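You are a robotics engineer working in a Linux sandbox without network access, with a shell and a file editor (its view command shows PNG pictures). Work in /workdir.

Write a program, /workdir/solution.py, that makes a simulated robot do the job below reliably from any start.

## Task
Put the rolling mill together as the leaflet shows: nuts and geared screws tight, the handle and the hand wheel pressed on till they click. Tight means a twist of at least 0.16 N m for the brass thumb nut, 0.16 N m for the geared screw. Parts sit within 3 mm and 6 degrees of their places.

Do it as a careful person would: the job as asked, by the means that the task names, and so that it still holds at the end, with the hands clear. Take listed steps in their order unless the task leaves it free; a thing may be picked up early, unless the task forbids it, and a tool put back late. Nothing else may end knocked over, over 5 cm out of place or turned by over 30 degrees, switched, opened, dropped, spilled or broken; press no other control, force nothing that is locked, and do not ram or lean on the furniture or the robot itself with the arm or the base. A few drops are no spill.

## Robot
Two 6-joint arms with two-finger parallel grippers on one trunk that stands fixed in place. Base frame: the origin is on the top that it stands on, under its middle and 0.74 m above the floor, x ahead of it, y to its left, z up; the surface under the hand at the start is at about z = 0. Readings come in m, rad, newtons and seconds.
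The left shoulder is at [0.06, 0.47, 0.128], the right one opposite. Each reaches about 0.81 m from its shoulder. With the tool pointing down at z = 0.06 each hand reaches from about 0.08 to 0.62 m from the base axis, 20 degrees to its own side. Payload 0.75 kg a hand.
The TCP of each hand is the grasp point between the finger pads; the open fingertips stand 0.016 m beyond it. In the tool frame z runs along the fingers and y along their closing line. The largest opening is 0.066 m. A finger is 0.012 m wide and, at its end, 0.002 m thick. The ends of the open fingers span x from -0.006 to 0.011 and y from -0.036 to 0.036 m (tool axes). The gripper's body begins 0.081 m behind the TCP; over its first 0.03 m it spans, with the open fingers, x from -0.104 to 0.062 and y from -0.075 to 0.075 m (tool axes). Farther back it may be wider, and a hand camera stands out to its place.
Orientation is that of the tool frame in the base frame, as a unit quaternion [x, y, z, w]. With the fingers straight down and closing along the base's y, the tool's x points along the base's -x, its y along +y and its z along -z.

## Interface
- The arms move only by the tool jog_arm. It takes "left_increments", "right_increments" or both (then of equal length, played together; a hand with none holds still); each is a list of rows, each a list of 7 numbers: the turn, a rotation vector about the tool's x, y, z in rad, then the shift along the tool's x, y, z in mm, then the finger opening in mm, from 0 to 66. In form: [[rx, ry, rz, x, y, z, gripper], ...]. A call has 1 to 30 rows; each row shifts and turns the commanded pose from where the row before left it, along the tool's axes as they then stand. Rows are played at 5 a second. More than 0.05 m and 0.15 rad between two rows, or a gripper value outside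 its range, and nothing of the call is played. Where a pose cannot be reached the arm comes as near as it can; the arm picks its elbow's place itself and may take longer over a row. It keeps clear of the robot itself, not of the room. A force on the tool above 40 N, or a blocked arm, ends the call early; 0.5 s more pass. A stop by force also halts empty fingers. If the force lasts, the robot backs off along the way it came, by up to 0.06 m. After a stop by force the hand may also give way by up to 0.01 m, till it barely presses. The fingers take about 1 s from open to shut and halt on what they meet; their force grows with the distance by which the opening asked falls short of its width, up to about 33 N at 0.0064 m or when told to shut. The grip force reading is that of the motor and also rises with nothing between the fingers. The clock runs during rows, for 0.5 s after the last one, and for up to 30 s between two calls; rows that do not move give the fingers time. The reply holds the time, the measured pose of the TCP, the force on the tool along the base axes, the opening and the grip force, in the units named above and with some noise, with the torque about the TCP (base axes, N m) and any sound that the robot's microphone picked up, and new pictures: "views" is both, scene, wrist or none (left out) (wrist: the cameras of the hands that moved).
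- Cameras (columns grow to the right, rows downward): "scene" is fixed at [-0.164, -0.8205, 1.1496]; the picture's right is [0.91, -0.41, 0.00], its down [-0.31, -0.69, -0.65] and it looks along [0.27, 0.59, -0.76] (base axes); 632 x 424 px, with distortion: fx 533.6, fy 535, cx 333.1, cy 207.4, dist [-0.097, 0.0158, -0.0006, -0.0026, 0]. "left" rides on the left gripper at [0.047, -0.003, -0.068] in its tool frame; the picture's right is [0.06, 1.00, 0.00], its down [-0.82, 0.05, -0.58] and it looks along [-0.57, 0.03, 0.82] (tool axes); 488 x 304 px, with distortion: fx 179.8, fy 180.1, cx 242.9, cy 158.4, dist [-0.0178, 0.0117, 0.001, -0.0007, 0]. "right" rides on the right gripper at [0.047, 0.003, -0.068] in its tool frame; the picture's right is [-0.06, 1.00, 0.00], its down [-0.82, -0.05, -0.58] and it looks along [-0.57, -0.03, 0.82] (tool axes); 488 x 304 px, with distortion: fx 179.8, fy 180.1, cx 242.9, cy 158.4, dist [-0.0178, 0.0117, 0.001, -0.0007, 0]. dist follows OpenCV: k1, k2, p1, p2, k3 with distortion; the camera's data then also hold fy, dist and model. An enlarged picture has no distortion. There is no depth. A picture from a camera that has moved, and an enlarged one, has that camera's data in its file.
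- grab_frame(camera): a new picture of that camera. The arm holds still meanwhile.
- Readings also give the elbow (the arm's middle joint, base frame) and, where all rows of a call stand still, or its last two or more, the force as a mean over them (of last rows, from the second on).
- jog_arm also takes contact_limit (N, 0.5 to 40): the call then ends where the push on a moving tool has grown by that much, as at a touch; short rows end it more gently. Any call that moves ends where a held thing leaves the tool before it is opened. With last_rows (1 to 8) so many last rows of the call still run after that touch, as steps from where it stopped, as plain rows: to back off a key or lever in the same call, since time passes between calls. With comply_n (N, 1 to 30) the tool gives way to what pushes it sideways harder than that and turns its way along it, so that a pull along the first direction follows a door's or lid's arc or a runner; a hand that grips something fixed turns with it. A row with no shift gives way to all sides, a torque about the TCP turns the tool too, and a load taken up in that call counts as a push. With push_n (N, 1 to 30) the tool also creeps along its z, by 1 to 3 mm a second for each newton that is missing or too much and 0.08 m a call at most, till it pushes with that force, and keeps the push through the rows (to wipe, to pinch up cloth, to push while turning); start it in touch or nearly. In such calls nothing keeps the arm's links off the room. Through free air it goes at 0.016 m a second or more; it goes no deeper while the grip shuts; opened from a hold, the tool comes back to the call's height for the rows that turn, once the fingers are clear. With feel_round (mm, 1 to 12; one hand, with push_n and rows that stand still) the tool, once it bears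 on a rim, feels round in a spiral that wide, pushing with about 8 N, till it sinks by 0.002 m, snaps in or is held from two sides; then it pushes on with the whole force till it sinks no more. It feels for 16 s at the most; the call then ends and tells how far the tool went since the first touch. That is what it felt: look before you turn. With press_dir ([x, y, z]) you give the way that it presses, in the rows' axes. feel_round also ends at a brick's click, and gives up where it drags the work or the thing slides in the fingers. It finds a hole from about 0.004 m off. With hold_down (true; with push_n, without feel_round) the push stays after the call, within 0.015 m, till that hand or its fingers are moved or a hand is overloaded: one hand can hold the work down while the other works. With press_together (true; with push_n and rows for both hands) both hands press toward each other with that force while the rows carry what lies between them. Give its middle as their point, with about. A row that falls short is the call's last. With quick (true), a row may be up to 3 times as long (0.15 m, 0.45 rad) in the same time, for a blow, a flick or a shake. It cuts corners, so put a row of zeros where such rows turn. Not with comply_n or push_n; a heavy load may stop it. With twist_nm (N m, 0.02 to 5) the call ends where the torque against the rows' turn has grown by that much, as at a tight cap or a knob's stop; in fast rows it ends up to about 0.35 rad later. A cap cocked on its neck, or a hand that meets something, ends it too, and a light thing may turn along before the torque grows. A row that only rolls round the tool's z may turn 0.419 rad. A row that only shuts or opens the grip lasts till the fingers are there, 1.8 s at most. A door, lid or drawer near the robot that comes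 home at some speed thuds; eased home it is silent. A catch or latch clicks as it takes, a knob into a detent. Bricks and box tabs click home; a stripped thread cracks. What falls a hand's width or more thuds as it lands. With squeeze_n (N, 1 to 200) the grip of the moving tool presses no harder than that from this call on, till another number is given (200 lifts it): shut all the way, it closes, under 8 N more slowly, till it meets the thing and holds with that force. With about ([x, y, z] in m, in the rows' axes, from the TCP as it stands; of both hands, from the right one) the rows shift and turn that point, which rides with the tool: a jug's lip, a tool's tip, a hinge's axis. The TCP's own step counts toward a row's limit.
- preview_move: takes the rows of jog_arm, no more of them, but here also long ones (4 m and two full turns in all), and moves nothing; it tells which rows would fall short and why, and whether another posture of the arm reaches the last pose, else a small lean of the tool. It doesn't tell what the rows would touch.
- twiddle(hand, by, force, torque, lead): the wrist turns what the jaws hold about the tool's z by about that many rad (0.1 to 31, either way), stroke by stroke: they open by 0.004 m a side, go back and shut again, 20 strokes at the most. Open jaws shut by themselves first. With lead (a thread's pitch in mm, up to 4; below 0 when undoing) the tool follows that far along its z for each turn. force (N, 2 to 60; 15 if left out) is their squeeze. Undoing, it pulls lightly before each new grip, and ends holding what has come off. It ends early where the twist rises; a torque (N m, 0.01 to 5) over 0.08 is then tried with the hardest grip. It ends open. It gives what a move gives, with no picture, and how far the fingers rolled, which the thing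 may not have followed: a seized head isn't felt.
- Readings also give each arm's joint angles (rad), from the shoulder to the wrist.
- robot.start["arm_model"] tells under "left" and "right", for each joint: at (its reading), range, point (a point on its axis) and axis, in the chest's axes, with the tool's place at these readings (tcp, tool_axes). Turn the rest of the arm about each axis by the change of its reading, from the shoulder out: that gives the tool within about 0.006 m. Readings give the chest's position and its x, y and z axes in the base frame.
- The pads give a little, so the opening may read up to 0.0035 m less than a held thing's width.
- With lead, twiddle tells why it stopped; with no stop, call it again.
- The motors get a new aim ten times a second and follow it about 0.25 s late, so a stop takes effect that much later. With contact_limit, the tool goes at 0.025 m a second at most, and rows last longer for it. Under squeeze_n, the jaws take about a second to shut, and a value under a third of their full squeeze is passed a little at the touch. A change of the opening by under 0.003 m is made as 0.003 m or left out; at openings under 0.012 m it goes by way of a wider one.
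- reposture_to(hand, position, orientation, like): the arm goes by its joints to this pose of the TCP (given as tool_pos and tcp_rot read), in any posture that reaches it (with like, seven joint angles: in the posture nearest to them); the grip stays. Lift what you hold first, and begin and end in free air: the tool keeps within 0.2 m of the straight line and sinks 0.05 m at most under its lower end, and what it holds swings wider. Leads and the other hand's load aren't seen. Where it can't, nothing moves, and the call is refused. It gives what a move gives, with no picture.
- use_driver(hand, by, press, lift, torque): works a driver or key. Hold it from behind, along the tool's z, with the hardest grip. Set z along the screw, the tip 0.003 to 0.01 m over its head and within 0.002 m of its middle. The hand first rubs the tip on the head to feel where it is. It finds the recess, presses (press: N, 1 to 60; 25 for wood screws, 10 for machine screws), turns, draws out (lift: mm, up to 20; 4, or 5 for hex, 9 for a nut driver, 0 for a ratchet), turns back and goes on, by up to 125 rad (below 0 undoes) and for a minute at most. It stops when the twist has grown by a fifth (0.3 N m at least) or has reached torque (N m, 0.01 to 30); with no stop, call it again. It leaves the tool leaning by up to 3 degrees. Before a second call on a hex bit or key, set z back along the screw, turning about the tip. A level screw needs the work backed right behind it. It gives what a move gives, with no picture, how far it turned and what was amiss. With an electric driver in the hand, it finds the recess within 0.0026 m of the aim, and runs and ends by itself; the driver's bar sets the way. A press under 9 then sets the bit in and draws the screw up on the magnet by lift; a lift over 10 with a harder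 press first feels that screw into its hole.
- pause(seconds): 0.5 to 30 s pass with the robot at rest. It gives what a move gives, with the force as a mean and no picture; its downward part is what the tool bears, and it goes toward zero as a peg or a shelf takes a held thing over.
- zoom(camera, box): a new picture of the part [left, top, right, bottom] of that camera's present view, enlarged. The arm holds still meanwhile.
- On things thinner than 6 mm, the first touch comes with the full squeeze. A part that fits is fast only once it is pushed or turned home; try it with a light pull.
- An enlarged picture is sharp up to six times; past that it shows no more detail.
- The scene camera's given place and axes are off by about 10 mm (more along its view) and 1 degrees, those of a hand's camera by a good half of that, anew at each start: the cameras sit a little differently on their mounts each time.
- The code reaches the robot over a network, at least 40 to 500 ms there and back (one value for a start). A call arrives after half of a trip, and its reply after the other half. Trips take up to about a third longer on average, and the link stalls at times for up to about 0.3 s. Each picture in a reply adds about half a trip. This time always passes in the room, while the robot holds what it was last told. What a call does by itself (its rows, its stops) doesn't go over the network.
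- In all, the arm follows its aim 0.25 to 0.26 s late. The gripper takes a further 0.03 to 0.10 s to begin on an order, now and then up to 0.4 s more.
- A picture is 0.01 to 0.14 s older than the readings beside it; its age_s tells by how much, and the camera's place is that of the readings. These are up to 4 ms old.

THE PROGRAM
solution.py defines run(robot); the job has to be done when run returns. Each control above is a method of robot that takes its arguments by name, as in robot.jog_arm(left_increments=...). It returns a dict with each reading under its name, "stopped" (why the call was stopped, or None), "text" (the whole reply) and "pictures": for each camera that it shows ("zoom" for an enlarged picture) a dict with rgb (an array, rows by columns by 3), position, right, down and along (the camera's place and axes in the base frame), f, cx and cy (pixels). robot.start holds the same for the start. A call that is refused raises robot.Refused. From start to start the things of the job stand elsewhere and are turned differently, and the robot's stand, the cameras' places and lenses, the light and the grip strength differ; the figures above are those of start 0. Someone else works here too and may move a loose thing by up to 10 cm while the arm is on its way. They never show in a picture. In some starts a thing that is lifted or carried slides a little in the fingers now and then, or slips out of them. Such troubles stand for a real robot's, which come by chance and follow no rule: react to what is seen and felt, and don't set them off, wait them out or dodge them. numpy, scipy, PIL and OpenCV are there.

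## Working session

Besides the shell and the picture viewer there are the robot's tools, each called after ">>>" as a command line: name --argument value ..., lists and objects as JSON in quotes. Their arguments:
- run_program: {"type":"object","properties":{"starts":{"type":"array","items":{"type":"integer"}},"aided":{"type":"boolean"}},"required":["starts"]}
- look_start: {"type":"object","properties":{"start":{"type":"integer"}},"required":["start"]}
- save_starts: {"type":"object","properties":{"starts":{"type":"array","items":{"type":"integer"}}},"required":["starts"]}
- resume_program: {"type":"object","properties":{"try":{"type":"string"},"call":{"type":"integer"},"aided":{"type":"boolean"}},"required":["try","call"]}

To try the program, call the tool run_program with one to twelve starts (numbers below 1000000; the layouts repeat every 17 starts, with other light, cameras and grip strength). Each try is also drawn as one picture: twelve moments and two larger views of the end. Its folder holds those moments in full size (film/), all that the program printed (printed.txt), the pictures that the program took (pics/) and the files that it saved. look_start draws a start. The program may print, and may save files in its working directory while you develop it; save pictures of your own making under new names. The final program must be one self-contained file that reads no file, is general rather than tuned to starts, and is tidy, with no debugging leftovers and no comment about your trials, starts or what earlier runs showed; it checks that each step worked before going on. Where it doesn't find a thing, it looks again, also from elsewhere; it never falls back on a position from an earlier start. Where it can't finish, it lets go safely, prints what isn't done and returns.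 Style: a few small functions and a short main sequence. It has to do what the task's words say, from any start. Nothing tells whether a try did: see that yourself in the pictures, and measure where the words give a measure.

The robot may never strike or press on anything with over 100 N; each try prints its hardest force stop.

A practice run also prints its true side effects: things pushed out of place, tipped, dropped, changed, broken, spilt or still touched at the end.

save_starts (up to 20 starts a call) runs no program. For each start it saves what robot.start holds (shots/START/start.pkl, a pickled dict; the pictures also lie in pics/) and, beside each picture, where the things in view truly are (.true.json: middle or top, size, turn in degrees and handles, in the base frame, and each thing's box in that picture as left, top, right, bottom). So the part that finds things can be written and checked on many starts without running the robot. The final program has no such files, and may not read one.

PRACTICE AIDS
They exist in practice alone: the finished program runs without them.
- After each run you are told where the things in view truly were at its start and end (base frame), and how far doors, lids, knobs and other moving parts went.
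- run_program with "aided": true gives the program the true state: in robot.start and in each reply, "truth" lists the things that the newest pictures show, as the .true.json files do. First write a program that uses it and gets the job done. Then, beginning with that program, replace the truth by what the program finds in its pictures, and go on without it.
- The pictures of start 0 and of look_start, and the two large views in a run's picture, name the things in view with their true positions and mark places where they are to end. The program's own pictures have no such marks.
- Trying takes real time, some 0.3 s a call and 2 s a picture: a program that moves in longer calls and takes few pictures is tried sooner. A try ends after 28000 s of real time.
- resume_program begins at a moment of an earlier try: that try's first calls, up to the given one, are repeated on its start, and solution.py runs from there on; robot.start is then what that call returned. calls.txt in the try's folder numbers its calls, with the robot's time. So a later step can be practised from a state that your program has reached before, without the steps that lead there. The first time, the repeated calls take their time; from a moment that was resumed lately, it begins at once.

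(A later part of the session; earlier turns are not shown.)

```bash
cd /workdir/dev; cat head.py geom.py kinem.py shape.py view.py
```

```text
import functools
import itertools

import cv2
import numpy as np
from scipy.spatial import ConvexHull
from scipy.spatial.transform import Rotation

# ---------------------------------------------------------------- poses (4 x 4 matrices, millimetres)

X, Y, Z = np.eye(3)


def pose(at=(0, 0, 0), turn=None):
    T = np.eye(4)
    T[:3, 3] = at
    if turn is not None:
        T[:3, :3] = turn
    return T


def spin(axis, degrees):
    return pose(turn=Rotation.from_rotvec(np.radians(degrees) * np.asarray(axis, float)).as_matrix())


def shift(x=0.0, y=0.0, z=0.0):
    return pose((x, y, z))


def inv(T):
    return pose(-T[:3, :3].T @ T[:3, 3], T[:3, :3].T)


def apply(T, points):
    return np.asarray(points, float) @ T[:3, :3].T + T[:3, 3]


def nudge(step):
    """The pose of a step: a shift, then a rotation vector."""
    return pose(step[:3], cv2.Rodrigues(np.asarray(step[3:], float))[0])


def step_of(T):
    return np.r_[T[:3, 3], Rotation.from_matrix(T[:3, :3]).as_rotvec()]


def unit(v):
    v = np.asarray(v, float)
    return v / (np.linalg.norm(v, axis=-1, keepdims=True) + 1e-12)


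def angle(a, b):
    return np.degrees(np.arccos(np.clip(unit(a) @ unit(b), -1, 1)))


# ---------------------------------------------------------------- the arms' kinematics

UPPER_ARM, FOREARM, HAND = np.array([59.55, 0, 300]), 300.0, 199.8
LOW = np.array([-3.0, -1.7, 0.2, -3.0, -1.8, -2.95])
HIGH = np.array([3.0, 1.2, 2.9, 3.0, 2.15, 2.95])


def turns(axis, angles):
    """Rotation matrices about the y axis (1) or the z axis (2)."""
    R = np.zeros(np.shape(angles) + (3, 3))
    a, b = (axis + 1) % 3, (axis + 2) % 3
    R[..., axis, axis], R[..., a, a], R[..., b, b] = 1, np.cos(angles), np.cos(angles)
    R[..., b, a], R[..., a, b] = np.sin(angles), -np.sin(angles)
    return R


def shoulder(side):
    return np.array([60.0, 470.0 * side, 128.0])


def forward(q, side):
    """Tool poses and elbow places for joint angles; side is 1 for the left arm and -1 for the right."""
    q = np.moveaxis(np.asarray(q, float), -1, 0)
    upper = turns(2, -side * q[0]) @ turns(1, q[1])
    fore = upper @ turns(1, q[2])
    T = np.zeros(q.shape[1:] + (4, 4))
    T[..., :3, :3] = fore @ turns(2, -side * q[3]) @ turns(1, q[4]) @ turns(2, -side * q[5])
    elbow = shoulder(side) + upper @ UPPER_ARM
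    T[..., :3, 3], T[..., 3, 3] = elbow + FOREARM * fore[..., 2] + HAND * T[..., :3, 2], 1
    return T, elbow


def backward(T, side):
    """Joint angles for tool poses (elbow up, wrist bent down), and how far the wrist is from the shoulder."""
    w = T[..., :3, 3] - HAND * T[..., :3, 2] - shoulder(side)
    upper, kink, far = np.linalg.norm(UPPER_ARM), np.arctan2(UPPER_ARM[0], UPPER_ARM[2]), np.linalg.norm(w, axis=-1)
    bend = np.arccos(np.clip((far ** 2 - upper ** 2 - FOREARM ** 2) / (2 * upper * FOREARM), -1, 1))
    heading = np.arctan2(w[..., 1], w[..., 0])
    lean = np.arctan2(np.hypot(w[..., 0], w[..., 1]), w[..., 2]) - np.arctan2(FOREARM * np.sin(bend), upper + FOREARM * np.cos(bend))
    R = np.swapaxes(turns(2, heading) @ turns(1, lean + bend), -1, -2) @ T[..., :3, :3]
    return np.stack([-side * heading, lean - kink, bend + kink, -side * np.arctan2(R[..., 1, 2], R[..., 0, 2]),
                     np.arccos(np.clip(R[..., 2, 2], -1, 1)), -side * np.arctan2(R[..., 2, 1], -R[..., 2, 0])], -1), far


def jacobian(q, side):
    """The tool's step, in its own axes, for each radian of each joint."""
    T = forward(q + 1e-5 * np.vstack([np.zeros(6), np.eye(6)]), side)[0]
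    D = inv(T[0]) @ T[1:]
    return np.c_[D[:, :3, 3], D[:, 2, 1], D[:, 0, 2], D[:, 1, 0]].T / 1e-5


# ---------------------------------------------------------------- shapes and their edges

class Shape:
    """A thing as convex solids, which hide what lies behind them, and the edges that a picture shows."""

    def __init__(self, pitch=1.5):
        self.pitch, self.solids, self.barrels, self.stack = pitch, [], [], ((), ())
        self.points, self.tangents = np.zeros((0, 3)), np.zeros((0, 3))

    def count(self, length):
        return max(1, int(round(length / self.pitch)))

    def edge(self, points, tangents):
        self.points = np.vstack([self.points, points])
        self.tangents = np.vstack([self.tangents, np.broadcast_to(unit(tangents), points.shape)])

    def path(self, *corners):
        for a, b in zip(np.array(corners[:-1], float), np.array(corners[1:], float)):
            n = self.count(np.linalg.norm(b - a))
            self.edge(a + np.outer((np.arange(n) + 0.5) / n, b - a), b - a)

    def ring(self, centre, radius, axis=2, arc=(0, 360)):
        u, v = np.eye(3)[(axis + 1) % 3], np.eye(3)[(axis + 2) % 3]
        n = self.count(radius * np.radians(arc[1] - arc[0]))
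        t = np.radians(arc[0] + (np.arange(n)[:, None] + 0.5) / n * (arc[1] - arc[0]))
        self.edge(centre + radius * (np.cos(t) * u + np.sin(t) * v), np.cos(t) * v - np.sin(t) * u)

    def box(self, x, y, z, edges=True):
        low, high = np.sort([x, y, z], axis=1).T
        self.solids.append(np.c_[np.vstack([np.eye(3), -np.eye(3)]), np.r_[-high, low]])
        for axis in range(3 if edges else 0):
            for a, b in itertools.product((low, high), repeat=2):
                ends = np.array([low, high], float)
                ends[:, axis - 1], ends[:, axis - 2] = a[axis - 1], b[axis - 2]
                self.path(*ends)

    def rod(self, radius, span, axis=2, at=(0, 0, 0), edges=True):
        w, u, v = np.roll(np.eye(3), -axis, axis=0)
        a, b = (np.array(at) + w * s for s in sorted(span))
        t = np.arange(12)[:, None] * np.pi / 6
        sides = np.cos(t) * u + np.sin(t) * v
        self.solids.append(np.vstack([np.c_[sides, -sides @ a - 0.96 * radius], [*w, -w @ b], [*-w, w @ a]]))
        if edges:
            self.ring(a, radius, axis)
            self.ring(b, radius, axis)
            n = self.count(abs(span[1] - span[0]))
            self.barrels.append((a + np.outer((np.arange(n) + 0.5) / n, b - a), w, radius))

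    def hull(self, corners):
        self.solids.append(np.unique(ConvexHull(corners).equations.round(5), axis=0))

    def skin(self):
        """Points all over the shape's edges and round sides."""
        sides = [line[::2] + a * radius * u for line, w, radius in self.barrels for a in (-1, 1) for u in np.linalg.svd(w[None])[2][1:]]
        points = np.vstack([self.points, *sides])
        return points[np.unique(np.round(points / 3), axis=0, return_index=True)[1]]

    def bounds(self):
        return np.array([self.skin.min(0), self.skin.max(0)])

    def ball(self):
        """The middle and the radius of a ball round the shape."""
        middle = self.bounds.mean(0)
        return middle, np.linalg.norm(self.skin - middle, axis=1).max()

    def add(self, other, T):
        """Take in another shape that stands at the pose T."""
        self.solids += [planes @ inv(T) for planes in other.solids]
        self.barrels += [(apply(T, line), T[:3, :3] @ w, r) for line, w, r in other.barrels]
        self.edge(apply(T, other.points), other.tangents @ T[:3, :3].T)
        return self

    def stacked(self):
        """All planes of all solids, and the row at which each solid begins."""
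        if len(self.stack[1]) != len(self.solids):
            self.stack = np.vstack(self.solids).astype(np.float32), np.cumsum([0] + [len(s) for s in self.solids[:-1]])
        return self.stack

    def depth(self, points):
        """How far the points lie inside the shape (below zero: outside)."""
        planes, starts = self.stacked()
        return -np.maximum.reduceat(planes[:, :3] @ points.T.astype(np.float32) + planes[:, 3:], starts).min(0)

    def gap(self, other, T, most=30.0):
        """About how far another shape, standing at T, is from this one; below zero where they overlap."""
        ways = ((self, other, T), (other, self, inv(T)))
        for a, b, where in ways:
            middle = apply(where, b.ball[0])
            if np.linalg.norm(middle - np.clip(middle, *a.bounds)) > b.ball[1] + most:
                return most
        for a, b, where in ways:
            points = apply(where, b.skin)
            points = points[((points > a.bounds[0] - most - 2) & (points < a.bounds[1] + most + 2)).all(1)]
            if len(points):
                most = min(most, -float(a.depth(points).max()))
        return most

    def hides(self, points, eye):
        """Which of the points the shape hides from the eye."""
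        planes, starts = self.stacked()
        near = points.astype(np.float32) @ planes[:, :3].T + planes[:, 3] + np.float32(0.08)
        fall = near - (planes[:, :3] @ eye + planes[:, 3]).astype(np.float32)
        cross = near / np.where(np.abs(fall) < 1e-6, np.float32(1e-6), fall)
        enter = np.maximum.reduceat(np.where(fall > -1e-6, cross, np.float32(0)), starts, axis=1)
        leave = np.minimum.reduceat(np.where(fall > -1e-6, np.float32(1), cross), starts, axis=1)
        return (np.maximum(enter, 0) < np.minimum(leave, 1)).any(1)

    def drop_seams(self):
        """Forget the edges along which two solids meet flush."""
        u = unit(np.cross(self.tangents, np.where(np.abs(self.tangents[:, 2:]) > 0.9, X, Z)))
        v = np.cross(self.tangents, u)
        inside = sum(self.depth(self.points + 0.2 * (a * u + b * v)) > 0 for a in (-1, 1) for b in (-1, 1))
        self.points, self.tangents = self.points[inside % 2 == 1], self.tangents[inside % 2 == 1]

    def outline(self, eye):
        """All edge points and their directions, with the outlines of round bodies as seen from the eye."""
        points, tangents = [self.points], [self.tangents]
        for line, w, radius in self.barrels:
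            out = eye - line[0] - w * ((eye - line[0]) @ w)
            c = radius / max(np.linalg.norm(out), 1e-6)
            for side in ((-1, 1) if c < 0.9 else ()):
                points.append(line + radius * (c * unit(out) + side * np.sqrt(1 - c * c) * np.cross(w, unit(out))))
                tangents.append(np.tile(w, (len(line), 1)))
        return np.vstack(points), np.vstack(tangents)


# ---------------------------------------------------------------- pictures, and shapes fitted to them

class View:
    """A picture without distortion. Poses called `seen` lead from a thing's axes to the camera's."""

    def __init__(self, picture, arm=None):
        rgb, self.f = picture['rgb'], float(picture['f'])
        self.centre = np.array([picture['cx'], picture['cy']], float)
        if arm:
            self.arm, self.q, self.width = arm, arm.q, arm.width
        self.rgb, self.size = rgb, np.array(rgb.shape[1::-1])
        self.tone = cv2.GaussianBlur(np.sqrt(rgb.astype(np.float32) + 6) * 16, (0, 0), 0.7)
        self.maps = {}

    @staticmethod
    def any():
        """A blank picture of a hand's camera, to tell what it would show."""
        view = View(dict(rgb=np.zeros((1, 1, 3)), f=180, cx=243, cy=158))
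        view.size = np.array([488, 304])
        return view

    def project(self, points):
        return self.centre + self.f * points[..., :2] / np.maximum(points[..., 2:], 1.0)

    @property
    def camera(self):
        return forward(self.q + self.arm.errors[:6], self.arm.side)[0] @ self.arm.mount

    def blockers(self, things):
        """The fingers and these things, as (shape, seen)."""
        back = inv(self.camera)
        return [(finger_shape(self.width, edges=False), inv(self.arm.mount))] + [(thing.kind.shape, back @ thing.pose) for thing in things]

    def shows(self, points, margin=3):
        pixels = self.project(points)
        return (points[..., 2] > 10) & (pixels > margin).all(-1) & (pixels < self.size - 1 - margin).all(-1)

    def edges(self, shape, seen, others=(), most=600):
        """The shape's edge points that are in sight; others are (shape, seen) of things that may hide it."""
        eye = inv(seen)[:3, 3]
        points, tangents = shape.outline(eye)
        keep = np.flatnonzero(self.shows(apply(seen, points)))
        keep = keep[np.linspace(0, len(keep) - 1, min(len(keep), 2 * most)).astype(int)]
        keep = keep[np.abs((unit(points[keep] - eye) * tangents[keep]).sum(1)) < 0.985]
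        for other, where in [(shape, seen), *others]:
            if len(keep) and other.solids:
                nearer = points[keep] + unit(eye - points[keep]) * (0 if other is shape else 3.5)
                keep = keep[~other.hides(apply(inv(where) @ seen, nearer), inv(where)[:3, 3])]
        return points[keep], tangents[keep]

    def trace(self, points, tangents, seen):
        """Pixels of edge points, and the normals of the edges in the picture."""
        pixels = self.project(apply(seen, points))
        along = unit(self.project(apply(seen, points + 0.1 * tangents)) - pixels)
        return pixels, along[:, ::-1] * [-1, 1]

    def has_colour(self, kind, seen, others=()):
        """Whether the outline of a thing is filled with the colour of its kind."""
        shape, pixels = kind.shape, self.project(apply(seen, kind.shape.skin))
        if kind.colour is None or not self.shows(apply(seen, shape.ball[0]), -20):
            return kind.colour is None
        pixels = pixels.min(0) + np.ptp(pixels, axis=0) * (np.indices((16, 16)).reshape(2, -1).T + 0.5) / 16
        rays = unit(np.c_[(pixels - self.centre) / self.f, np.ones(len(pixels))])
        keep = self.shows(2000 * rays) & shape.hides(apply(inv(seen), 2000 * rays), inv(seen)[:3, 3])
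        for other, where in others:
            before = rays * (np.linalg.norm(apply(seen, shape.ball[0])) - shape.ball[1] / 2)
            keep &= ~other.hides(apply(inv(where), before), inv(where)[:3, 3])
        if keep.sum() < 20:
            return False
        r, g, b = np.log(self.rgb[tuple(pixels[keep].astype(int).T[::-1])] + 10.0).T
        warm, red = np.percentile(r - b, 60), np.median(r - g)
        light = np.percentile(g, 35) - np.log(np.median(self.rgb[::4, ::4, 1]) + 10.0)
        return {'brass': red < 0.65 and (warm > 0.55 or np.percentile(r, 50) > 5.55), 'red': red > 0.45, 'blue': warm < -0.1,
                'black': warm < 0.35 and light < -0.05, 'steel': warm < 0.42 and light > -0.5}[kind.colour]

    def edge_maps(self, scale, floor=2.0):
        """For each of eight directions, how clearly an edge runs that way near each pixel of a smaller copy."""
        if scale not in self.maps:
            small = cv2.resize(self.tone, None, fx=1 / scale, fy=1 / scale, interpolation=cv2.INTER_AREA)
            gx, gy = cv2.Sobel(small, -1, 1, 0) / 8, cv2.Sobel(small, -1, 0, 1) / 8
            xx, yy, xy = (gx * gx).sum(2), (gy * gy).sum(2), (gx * gy).sum(2)
            power, way = xx + yy, np.arctan2(2 * xy, xx - yy) / 2
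            clear = power / (power + 0.5 * cv2.blur(power, (7, 7)) + 4 * np.median(power) + floor)
            maps = [(clear * np.cos(way - k * np.pi / 8) ** 12).astype(np.float32) for k in range(8)]
            self.maps[scale] = np.array([cv2.GaussianBlur(cv2.dilate(m, np.ones((2, 2))), (0, 0), 0.8) for m in maps])
        return self.maps[scale]

    def slide(self, points, tangents, seen, reach, scale):
        """Slide the edges over the picture by up to `reach` pixels: the best score and the pose that gives it."""
        maps, r = self.edge_maps(scale), int(np.ceil(reach / scale))
        if (scale, r) not in self.maps:
            self.maps[scale, r] = np.pad(maps, ((0, 0), (r, r), (r, r)), constant_values=0.15)
        pixels, normals = self.trace(points, tangents, seen)
        ways = np.round(np.arctan2(normals[:, 1], normals[:, 0]) * 8 / np.pi).astype(int) % 8
        cells = np.clip(np.round((pixels + 0.5) / scale).astype(int), 0, np.array(maps.shape[:0:-1]) - 1)
        windows = np.lib.stride_tricks.sliding_window_view(self.maps[scale, r], (2 * r + 1, 2 * r + 1), (1, 2))
        score = windows[ways, cells[:, 1], cells[:, 0]].mean(0)
        row, column = np.unravel_index(score.argmax(), score.shape)
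        middle = apply(seen, points.mean(0))
        moved = middle + np.array([column - r, row - r, 0]) * scale * middle[2] / self.f
        return score.max(), nudge(np.r_[0, 0, 0, np.cross(unit(middle), unit(moved))]) @ seen

    def crossings(self, pixels, normals, reach):
        """Along each normal: the places of the colour steps within reach, and their strengths."""
        s = np.arange(-reach - 2, reach + 3, dtype=np.float32)
        along = normals[:, ::-1] * [1, -1]
        profile = 0
        for t in (-1.5, 0, 1.5):
            grid = ((pixels + t * along)[:, None] + s[:, None] * normals[:, None]).astype(np.float32)
            profile = profile + cv2.remap(self.tone, grid[..., 0], grid[..., 1], cv2.INTER_LINEAR, borderMode=cv2.BORDER_REPLICATE) / 3
        rise = np.linalg.norm(profile[:, 2:] - profile[:, :-2], axis=2) / 2
        a, b, c = rise[:, :-2], rise[:, 1:-1], rise[:, 2:]
        floor = 1.0 + 2.0 * np.median(rise)
        strength = np.where((b > a) & (b >= c), b * b / (b * b + floor ** 2 + 0.1 * b.max(1, keepdims=True) ** 2), 0)
        return s[2:-2] + np.clip(0.5 * (a - c) / np.minimum(a - 2 * b + c, -1e-6), -0.5, 0.5), strength

    def fit(self, shape, seen, spread, others=(), reaches=(8, 4, 2.5), prior=None):
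        """Pull the shape's edges onto the picture's. `spread` is the covariance of the prior, as a step in the
        shape's axes. Gives the pose, the information that the picture adds and the share of edges that were met."""
        prior, stiff = seen if prior is None else prior, np.linalg.inv(spread)
        for reach in reaches:
            points, tangents = self.edges(shape, seen, others)
            if len(points) < 12:
                return seen, np.zeros((6, 6)), 0.0
            pixels, normals = self.trace(points, tangents, seen)
            places, strength = self.crossings(pixels, normals, int(np.ceil(reach)) + 1)
            for width in np.geomspace(reach * 0.6, max(reach * 0.25, 0.7), 4):
                inside = apply(seen, points)
                gaps = places - ((self.project(inside) - pixels) * normals).sum(1, keepdims=True)
                votes = strength / (1 + (gaps / width) ** 2) ** 2
                pick = np.arange(len(points)), votes.argmax(1)
                slope = np.c_[normals, -(normals * inside[:, :2]).sum(1) / inside[:, 2]] * self.f / inside[:, 2:] @ seen[:3, :3]
                J = np.c_[slope, np.cross(points, slope)]
                weights = votes[pick] * min(1, 40 / len(points)) / max(0.7, 0.15 * self.f / inside[:, 2].mean()) ** 2
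                info = J.T * weights @ J
                seen = seen @ nudge(np.linalg.solve(info + stiff, J.T * weights @ gaps[pick] - stiff @ step_of(inv(prior) @ seen)))
        return seen, info, float(np.mean((strength * (np.abs(gaps) < max(1.2, 0.3 * self.f / inside[:, 2].mean()))).max(1) > 0.35))
```

```bash
cd /workdir/dev; cat parts.py kinds.py arm.py
```

```text
# ---------------------------------------------------------------- the parts, each in the mill's axes with its foot at z = 0

BOARD = 9.0


def keys_shape():
    """What tells one end of the frame from the other: the feed table's socket and the guard's pins."""
    s = Shape(2.0)
    for a in (-1, 1):
        s.box((a * 8.9, a * 12.4), (-54.6, -29.8), (14, 27.7))
        s.box((-8.9, 8.9), (a * 8.9 - 42.2, a * 12.4 - 42.2), (14, 27.7))
    s.drop_seams()
    for a in (-1, 1):
        s.rod(2.6, (14, 26.8), at=(-75, a * 31.2, 0))
    return s


def frame_shape():
    s = Shape(2.0)
    s.box((-94.7, 94.7), (-54.7, 54.7), (6.3, 14))
    for a in (-1, 1):
        s.box((a * 39.6, a * 56.4), (-17.4, 17.4), (14, 33.6))
        s.box((a * 39.6, a * 56.4), (17.4, 34.6), (14, 117.6))
        s.box((a * 39.6, a * 56.4), (-17.4, -34.6), (14, 117.6))
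    s.drop_seams()
    for a in (-1, 1):
        s.rod(2.95, (117.6, 145.3), at=(a * 48, a * 26, 0))
        s.rod(2.9, (117.6, 131.5), at=(a * 48, -a * 26, 0))
    return s.add(keys_shape(), np.eye(4))


def block_shape(height, groove_below, groove_above):
    s = Shape()
    s.box((-14.6, 14.6), (-16.4, 16.4), (7.6 * groove_below, height - 7.6 * groove_above), edges=False)
    for a in (-1, 1):
        s.box((-14.6, 14.6), (a * 7.6, a * 16.4), (0, height), edges=False)
        half = [(-14.6, 22), (-9.65, 22), (-9.65, 16.4), (9.65, 16.4), (9.65, 22), (14.6, 22)]
        for z, groove, arc in ((0, groove_below, (0, 180)), (height, groove_above, (180, 360))):
            s.path(*[(x, a * y, z) for x, y in [(-14.6, 7.6 * groove), *half, (14.6, 7.6 * groove)]])
            if groove:
                s.path((-14.6, a * 7.6, z), (14.6, a * 7.6, z))
                s.ring(np.array([a * 14.6, 0, z]), 7.6, 0, arc)
        for x, y in half:
            s.path((x, a * y, 0), (x, a * y, height))
        for b in (-1, 1):
            s.box((b * 9.65, b * 14.6), (a * 7.6, a * 22), (0, height), edges=False)
    return s


def guard_shape():
    s = Shape(2.0)
    s.box((-9.5, -7), (-22, 22), (0, 97))
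    s.box((-7, 9.5), (-19.5, 19.5), (94.5, 97))
    for a in (-1, 1):
        s.box((-7, 9.5), (a * 19.5, a * 22), (0, 97))
        s.box((-9.5, 9.5), (a * 22, a * 40), (0, 2))
    s.drop_seams()
    for a in (-1, 1):
        s.ring(np.array([0, a * 31.2, 2]), 3.8)
    return s


def table_shape():
    s = Shape()
    s.box((-8, 8), (-8, 8), (0, 55))
    s.box((-26.8, 26.8), (-22, 22), (55, 59))
    for a in (-1, 1):
        s.box((a * 24, a * 26.8), (-22, 22), (59, 66))
    s.drop_seams()
    return s


def bridge_shape():
    s = Shape(2.0)
    s.box((-62, 62), (-37, 37), (0, 9.7))
    s.rod(8.05, (9.7, 31.7))
    s.rod(5, (31.7, 40.6))
    for a in (-1, 1):
        for y, radius in ((-26, 3.45), (0, 5.3), (26, 3.45)):
            s.ring(np.array([a * 48, y, 9.7]), radius)
    return s


def round_shape(*rods, hole=0.0, cog=None, pitch=1.0):
    """Rods (radius, from, to) along z, with a hole through them; cog is (teeth, root, tip, from, to)."""
    s = Shape(pitch)
    for radius, *span in rods:
        s.rod(radius, span)
    if cog:
        s.teeth, root, tip, *span = cog
        s.rod(root, span, edges=False)
        t = (np.arange(s.teeth)[:, None] + [-0.38, -0.13, 0.13, 0.38]).ravel() * 2 * np.pi / s.teeth
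        r = np.tile([root, tip, tip, root], s.teeth)
        for level in span:
            corners = np.c_[r * np.cos(t), r * np.sin(t), np.full(len(t), level)]
            s.path(*corners, corners[0])
    for level in (s.points[:, 2].min(), s.points[:, 2].max()) if hole else ():
        s.ring(Z * level, hole)
    return s


def roller_shape(*ends):
    return round_shape((16.6, -76.7, -65.6), (7, -65.6, -32), (16, -32, 32), *ends, pitch=1.5)


def handle_shape():
    s = round_shape((8.5, 0, 25.5))
    s.ring(np.zeros(3), 4.2)
    for a in (-1, 1):
        s.rod(5.9, (a * 6, a * 35.8), 0, at=(0, 0, 19))
    return s


def board_shape(*boxes):
    s = Shape(3.0)
    s.box((-135, 135), (-135, 135), (0, BOARD))
    for x, y, top in boxes:
        s.box(x, y, (BOARD, top))
    return s


def leaflet_shape():
    s, up = Shape(4.0), np.array([0.497, 0, 0.868])
    s.hull([up * h + [x, y, 2] for h in (0, 320) for x in (0, 5) for y in (-212, 212)])
    s.box((5, 170), (-212, 212), (0, 4), edges=False)
    for line in ([(-212, 320), (-212, 0), (212, 0), (212, 320), (-212, 320)], [(-207, 95), (207, 95)],
                 *[[(y, 8), (y, 92)] for y in (-67, 69, 135.5)]):
        s.path(*[up * h + [0, y, 2] for y, h in line])
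    return s


def robot_shape():
    """The trunk and the feet of both arms."""
    s = Shape(6.0)
    s.rod(56, (0, 45))
    s.rod(32, (45, 260))
    for y in (-470, 470):
        s.rod(105, (0, 20), at=(60, y, 0))
        s.rod(63, (20, 80), at=(60, y, 0))
        s.rod(42, (80, 170), at=(60, y, 0))
    return s


def unseen_shape():
    """The space that may be taken before the table has been looked over."""
    s = Shape(25.0)
    s.box((100, 700), (-620, 620), (0, 110))
    s.box((190, 420), (-150, 200), (0, 150))
    s.box((500, 700), (-300, 330), (0, 280))
    return s


@functools.lru_cache(None)
def finger_shape(opening, edges=True):
    """Both fingers in the tool's axes, with the edges that the hand's camera sees against the background."""
    s = Shape(1.0)
    for a in (-1, 1):
        def corner(h, near, outer):
            y = opening / 2 + (1.64 + 0.451 * min(h, 50) if outer else 0.1 * h - 0.08)
            return np.array([9.0 + 0.2 * h if near else -0.93 - 0.356 * h, a * y, 16 - h])
        s.hull([corner(h, near, outer) for h in (0, 50, 66) for near in (0, 1) for outer in (0, 1)])
        if edges:
            s.path(corner(34, 0, 0), corner(0, 0, 0), corner(0, 1, 0))
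            s.path(corner(0, 1, 1), corner(30, 1, 1))
    return s


@functools.lru_cache(None)
def hand_shape(opening):
    """The whole hand in the tool's axes, for keeping it clear of things."""
    s = Shape(3.0)
    s.solids = list(finger_shape(opening, edges=False).solids)
    for a in (-1, 1):
        s.box((-25, 25), (a * (opening / 2 + 6), a * (opening / 2 + 25)), (-81, -50))
        for x, y in itertools.product(((-1, -0.356), (9, 0.2)), ((0, 0.1), (1.7, 0.451))):
            s.path(*[(x[0] + x[1] * h, a * (opening / 2 + y[0] + y[1] * min(h, 50)), 16 - h) for h in (-1.5, 50, 66)])
    s.pitch = 7.0
    s.box((-25, 25), (-75, 75), (-111, -72))
    s.box((-104, -25), (-22, 22), (-140, -92))
    s.box((35, 62), (-13, 13), (-111, -55))
    s.box((-32, 32), (-38, 38), (-230, -111))
    return s


# ---------------------------------------------------------------- the kinds of things

class Kind:
    """`turn` is the turn about z, in degrees, that leaves it looking the same (0: any), `downs` are the directions
    in which it may rest on a top, the usual one first, and `rough` is its look from afar."""

    def __init__(self, name, shape, colour, turn, downs=(-Z,), count=1, look=None, flips=False):
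        self.name, self.shape, self.colour, self.turn, self.count = name, shape, colour, turn, count
        self.look, self.rough, self.flips = look or shape, shape, flips
        self.phases = np.arange(-1, 2) * 120 / look.teeth if look else (0,)
        self.rests = [self.grounded(pose(turn=Rotation.align_vectors([-Z], [down])[0].as_matrix())) for down in downs]

    def grounded(self, T):
        """The pose, shifted so that the thing stands on z = 0 with its middle over the origin."""
        return shift(*-apply(T, self.shape.ball[0])[:2], -apply(T, self.shape.points)[:, 2].min()) @ T

    def headings(self, rest, step):
        """The turns about the vertical that look different in this rest."""
        upright, level = abs(rest[2, 2]) > 0.999, abs(rest[2, 2]) < 0.01
        return np.arange(0, (self.turn or step) if upright else 180 if level and self.flips else 360, step)


class Thing:
    def __init__(self, kind, where):
        self.kind, self.pose, self.seat, self.grip = kind, where, None, None
        self.share, self.evidence, self.sure = 0.0, 0.0, False

    @property
    def middle(self):
        return apply(self.pose, self.kind.shape.ball[0])


FRAME = Kind('frame', frame_shape(), 'blue', 360)
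ROBOT = Kind('robot', robot_shape(), 'black', 360)
UNSEEN = Kind('unseen', unseen_shape(), None, 360)
LEAFLET = Kind('leaflet', leaflet_shape(), None, 360)
SHORT = Kind('short bearing', block_shape(22, False, True), 'brass', 180, (-Z, X, Y, Z), 2)
TALL = Kind('tall bearing', block_shape(35, True, True), 'brass', 180, (-Z, X, Y), 2, flips=True)
BLACK = Kind('pressure block', block_shape(18, True, False), 'black', 180, (-Z, X, Y, Z), 2)
PLAIN = Kind('plain roller', roller_shape((7, 32, 70), (4.9, 70, 88.5)), 'steel', 0, (X,))
GROOVED = Kind('grooved roller', roller_shape((7, 32, 64)), 'steel', 0, (X,))
TABLE = Kind('feed table', table_shape(), 'steel', 180, (-Z, (0, 0.97, -0.25), (0.95, 0, -0.32), Z))
GUARD = Kind('gear guard', guard_shape(), 'brass', 360, (-Z, X, -X))
BRIDGE = Kind('bridge', bridge_shape(), 'red', 180)
WASHER = Kind('washer', round_shape((8.8, 0, 2), hole=3.9), 'steel', 0, count=2, flips=True)
NUT = Kind('thumb nut', round_shape((8, 0, 3), (10.8, 3, 14), hole=3.1), 'brass', 0, (-Z, X, Z), 2)
SCREW = Kind('geared screw', round_shape((4.9, 0, 20), (7.9, 20, 40.5), (23.4, 40.5, 52)), 'black', 0, (-Z, (0.91, 0, -0.42), Z), 2,
             round_shape((4.9, 0.8, 20), (7.9, 20, 40.8), cog=(24, 22.2, 24.5, 40.8, 51.8)))
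GEAR = Kind('brass gear', round_shape((23.4, 0, 12), (8.9, 12, 20), (4, 20, 30)), 'brass', 0, (-Z, (0.7, 0, 0.72)),
            look=round_shape((8.85, 11.8, 20), (3.95, 20, 29), cog=(24, 22.2, 24.5, 0.8, 11.8)))
HANDLE = Kind('handle', handle_shape(), 'black', 180, (Y, -Z, Z))
WHEEL = Kind('hand wheel', round_shape((9.5, 0, 10.3), (28, 10.3, 21.6), hole=5.3), 'black', 0, (X, Z, (0.48, 0, -0.88)),
             look=round_shape((9.5, 0, 10.3), hole=5.3, cog=(18, 27.3, 28.7, 10.3, 21.6)))
PARTS = (SHORT, PLAIN, TALL, GROOVED, BLACK, TABLE, GUARD, BRIDGE, WASHER, NUT, SCREW, GEAR, HANDLE, WHEEL)

ROLLER_BOARD = Kind('roller board', board_shape(*[((x + a * 7, x + a * 14.2), (y - 5.7, y + 5.7), 32) for x in (39, 101)
                                                  for y in (-48, 48) for a in (-1, 1)]), None, 360)
PARTS_BOARD = Kind('parts board', board_shape(
    ((-124.8, -49.8), (11.6, 19), 16.8), ((-88.5, -81.5), (-38.2, -31.2), 17), ((-14, 14), (-15, 110.4), 30.6),
    ((76, 101), (-100.7, -75.5), 23), ((-111.5, -61.3), (-107.7, -102.3), 16.5), ((-111.5, -61.3), (-90, -84.6), 16.5)), None, 360)

# where the boards' holders may carry a part
HOLDERS = [(ROLLER_BOARD, PLAIN, shift(39, 0, 32) @ spin(X, 90)), (ROLLER_BOARD, GROOVED, shift(101, 0, 32) @ spin(X, 90)),
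           (PARTS_BOARD, WASHER, shift(-108.4, 15.3, 16.8)), (PARTS_BOARD, WASHER, shift(-66.2, 15.3, 16.8)),
           (PARTS_BOARD, SCREW, shift(0, 7.2, 11.5)), (PARTS_BOARD, SCREW, shift(0, 88.4, 11.5)),
           (PARTS_BOARD, WHEEL, shift(-86.4, -80.2, 37.3) @ spin(X, 90))]
for board in (ROLLER_BOARD, PARTS_BOARD):
    board.look = board.rough = Shape().add(board.shape, np.eye(4))
    for holder, part, place in HOLDERS:
        if holder is board and part is not SCREW:
            board.rough.add(part.rough, place)


# ---------------------------------------------------------------- moving an arm

MOUNTS = {1: nudge(np.r_[47, -3, -68, np.radians([-28.05, -26.41, 83.61])]),
          -1: nudge(np.r_[47, 3, -68, np.radians([-26.82, -28.51, 90.24])])}
DOWN = pose(turn=np.diag([-1.0, 1.0, -1.0]))
STRETCH, OPEN = 597.0, 66.0
HAND_CORNERS = np.array([[x, y, z, 1] for x, z, reach in ((-104, -92, 22), (62, -55, 13), (-25, -81, 75), (25, -81, 75), (0, -260, 45))
                         for y in (-reach, reach)], float)


class Mishap(Exception):
    """Something did not go as planned."""


class Arm:
    """One arm. `q` are the joint readings; `errors` are its joint offsets and the step that its camera is off by."""

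    def __init__(self, robot, name):
        self.robot, self.name, self.side = robot, name, 1 if name == 'left' else -1
        self.errors, self.opening, self.held, self.parked = np.zeros(12), OPEN, None, False
        self.band, self.slack = np.array([2.7, 9.5, 6.2, 2.7, 3, 3.2]) / 1000, np.zeros(6)
        self.note(robot.start)

    def note(self, reply):
        """Take in the readings of a reply; the tool's pose is read more finely than the joints are."""
        get = lambda key: np.array(reply[f'{self.name}_{key}'], float)
        q = get('joint angles')[[0, 1, 3, 4, 5, 6]]
        read = pose(1000 * get('tool_pos'), Rotation.from_quat(get('tcp_rot')).as_matrix())
        weight = np.array([12, 12, 12, 1500, 1500, 1500.0])
        J = weight[:, None] * jacobian(q, self.side)
        self.q = q + np.linalg.solve(J.T @ J + 1000 ** 2 * np.eye(6), J.T @ (weight * step_of(inv(forward(q, self.side)[0]) @ read)))
        self.force, self.width, self.reply = get('ft_force'), 1000 * float(get('grip_width')), reply
        return reply

    @property
    def tool(self):
        return forward(self.q + self.errors[:6], self.side)[0]

    @property
    def mount(self):
        return MOUNTS[self.side] @ nudge(self.errors[6:])

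    @property
    def camera(self):
        return self.tool @ self.mount

    def joints(self, T):
        return backward(T, self.side)[0] - self.errors[:6]

    def reaches(self, T):
        """Whether the arm can take these poses, clear of its limits and without leaning far out backwards."""
        q, far = backward(T, self.side)
        q = q - self.errors[:6]
        behind = -300 * np.sin(q[..., 1])
        return ((q > LOW) & (q < HIGH)).all(-1) & (far < STRETCH) & (q[..., 4] > 0.25) & (np.abs(q[..., 0]) < 2.0) & \
            (np.abs(q[..., 3]) < 2.0) & (behind * np.sin(q[..., 0]) < 115) & (behind < 200)

    def effort(self, T):
        """A cost of these poses: for leaning, for stretching and for twisting the wrist."""
        q, far = backward(T, self.side)
        cost = (np.arccos(np.clip(-T[..., 2, 2], -1, 1)) / 0.6) ** 2 + (np.maximum(far - 570, 0) / 25) ** 2 + (q[..., 5] / 2.6) ** 4
        return np.where(self.reaches(T), cost + 0.3 * q[..., 3] ** 2, np.inf)

    def eased(self, T):
        """The pose, leaned about the tool point in the arm's own plane as little as it takes to reach it."""
        across = np.cross(Z, unit((T[:3, 3] - shoulder(self.side)) * [1, 1, 0]))
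        leans = np.array(sorted(np.arange(-60, 61, 3), key=abs))
        poses = np.tile(T, (len(leans), 1, 1))
        poses[:, :3, :3] = Rotation.from_rotvec(np.outer(np.radians(leans), across)).as_matrix() @ T[:3, :3]
        return poses[self.reaches(poses).argmax()]

    def aim(self, q):
        """The command under which the soft joints rest at q, with their sag and their friction."""
        T, elbow = forward(q, self.side)
        wrist, elbow = T[:3, 3] - HAND * T[:3, 2] - shoulder(self.side), elbow - shoulder(self.side)
        out = unit(wrist * [1, 1, 0]) * 1e-6
        return forward(q + self.slack - [0, (30 * wrist + 24 * elbow) @ out, 29 * (wrist - elbow) @ out, 0, 0, 0], self.side)[0]

    def rows(self, path):
        rows, last, aim = [], self.q, self.aim(self.q)
        for q in path:
            self.slack = np.clip(self.slack + 10 * (q - last), -self.band, self.band)
            step = step_of(inv(aim) @ self.aim(q))
            parts = int(max(np.linalg.norm(step[:3]) / 48, np.linalg.norm(step[3:]) / 0.145)) + 1
            for k in range(parts):
                back = nudge(step * k / parts)[:3, :3].T
                rows.append([*step[3:] / parts, *back @ step[:3] / parts])
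            last, aim = q, self.aim(q)
        return rows

    def jog(self, rows, **options):
        """Play rows of turns and shifts; gives the reason of a stop, or None."""
        rows = [[float(v) for v in row] + [float(self.opening)] for row in rows]
        for first in range(0, len(rows), 30):
            self.note(self.robot.jog_arm(**{self.name + '_increments': rows[first:first + 30]}, **options))
            if self.held and self.width < self.hold - 4:
                raise Mishap(f'the {self.held.kind.name} slipped out of the fingers')
            if self.reply['stopped']:
                return self.reply['stopped']
        return None

    def follow(self, path, rest=0, **options):
        stopped = self.jog(self.rows(path) + [np.zeros(6)] * rest, **options)
        self.slack = np.clip(self.slack + path[-1] - self.q, -self.band, self.band)
        return stopped

    def line(self, goal, pace=25.0, start=None):
        """Joint angles, row by row, along a straight line that begins and ends gently."""
        start = self.tool if start is None else start
        turn = Rotation.from_matrix(start[:3, :3].T @ goal[:3, :3]).as_rotvec()
        n = int(max(np.linalg.norm(goal[:3, 3] - start[:3, 3]) / pace, np.linalg.norm(turn) / 0.1) * 1.4) + 2
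        return self.joints(np.array([pose(start[:3, 3] + s * (goal[:3, 3] - start[:3, 3]), start[:3, :3] @ cv2.Rodrigues(s * turn)[0])
                                     for s in gently(n)]))

    def go(self, goal, within=2.0, tries=2, pace=25.0, **options):
        """Move in a straight line, and again while the arm rests too far off; gives the reason of a stop."""
        for _ in range(tries):
            stopped = self.follow(self.line(goal, pace), rest=1, **options)
            if stopped or self.off(goal) < within:
                break
        return stopped

    def trim(self, point, goal, way):
        """Bring a point of the hand onto the line through the goal along `way`, by the wrist alone: it has the least friction."""
        tool = self.tool
        J = jacobian(self.q + self.errors[:6], self.side)[:, 3:]
        across = np.eye(3) - np.outer(way, way)
        A = np.vstack([across @ tool[:3, :3] @ (J[:3] + np.cross(J[3:].T, point).T), 50 * way @ tool[:3, :3] @ J[3:]])
        turn = tool[:3, :3] @ step_of(inv(tool) @ goal)[3:]
        dq = np.linalg.solve(A.T @ A + 20 * np.eye(3), A.T @ np.r_[across @ (apply(goal, point) - apply(tool, point)), 50 * turn @ way])
        return self.follow([self.q + np.r_[0, 0, 0, dq] * share for share in (0.5, 1)], rest=1)

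    def off(self, goal):
        step = step_of(inv(goal) @ self.tool)
        return np.linalg.norm(step * [1, 1, 0.5, 40, 40, 40])

    def sweep(self, start, goal, pace=40.0):
        """Joint angles, row by row, with all joints turning evenly."""
        a, b = self.joints(start), self.joints(goal)
        n = int(max(np.abs((b - a)[:3]).max() * 450 / pace, np.abs(b - a).max() / 0.2, angle_between(start, goal) / 7.5) * 1.2) + 3
        return a + np.outer(gently(n), b - a)

    def grip(self, opening, rest=1, **options):
        self.opening = opening
        return self.jog([np.zeros(6)] * rest, **options)

    def zoom(self, box):
        """An enlarged picture of at least the box (left, top, right, bottom) in the camera's pixels."""
        half = np.clip(max(box[2] - box[0], (box[3] - box[1]) * 488 / 304) / 2, 41, 243) * np.array([1, 304 / 488])
        middle = np.clip([(box[0] + box[2]) / 2, (box[1] + box[3]) / 2], half, [488, 304] - half)
        reply = self.robot.zoom(camera=self.name, box=[int(round(v)) for v in (*middle - half, *middle + half)])
        return View(reply['pictures']['zoom'], self)

    def zoom_on(self, points, margin=8):
        """An enlarged picture that holds these points, given in the camera's axes."""
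        pixels = np.clip([243, 158] + 180 * points[:, :2] / np.maximum(points[:, 2:], 20), 0, [488, 304])
        return self.zoom([*pixels.min(0) - margin, *pixels.max(0) + margin])

    def fingers(self):
        """The fingers as a thing that may hide others from the camera."""
        return finger_shape(self.width, edges=False), inv(self.mount)


def gently(n):
    """n shares of a way, the last being 1, with small steps at both ends."""
    steps = np.minimum(np.minimum(np.arange(n) + 0.7, np.arange(n)[::-1] + 0.4), 2.5)
    return np.cumsum(steps) / steps.sum()


def angle_between(A, B):
    return np.degrees(np.linalg.norm(step_of(inv(A) @ B)[3:]))
```

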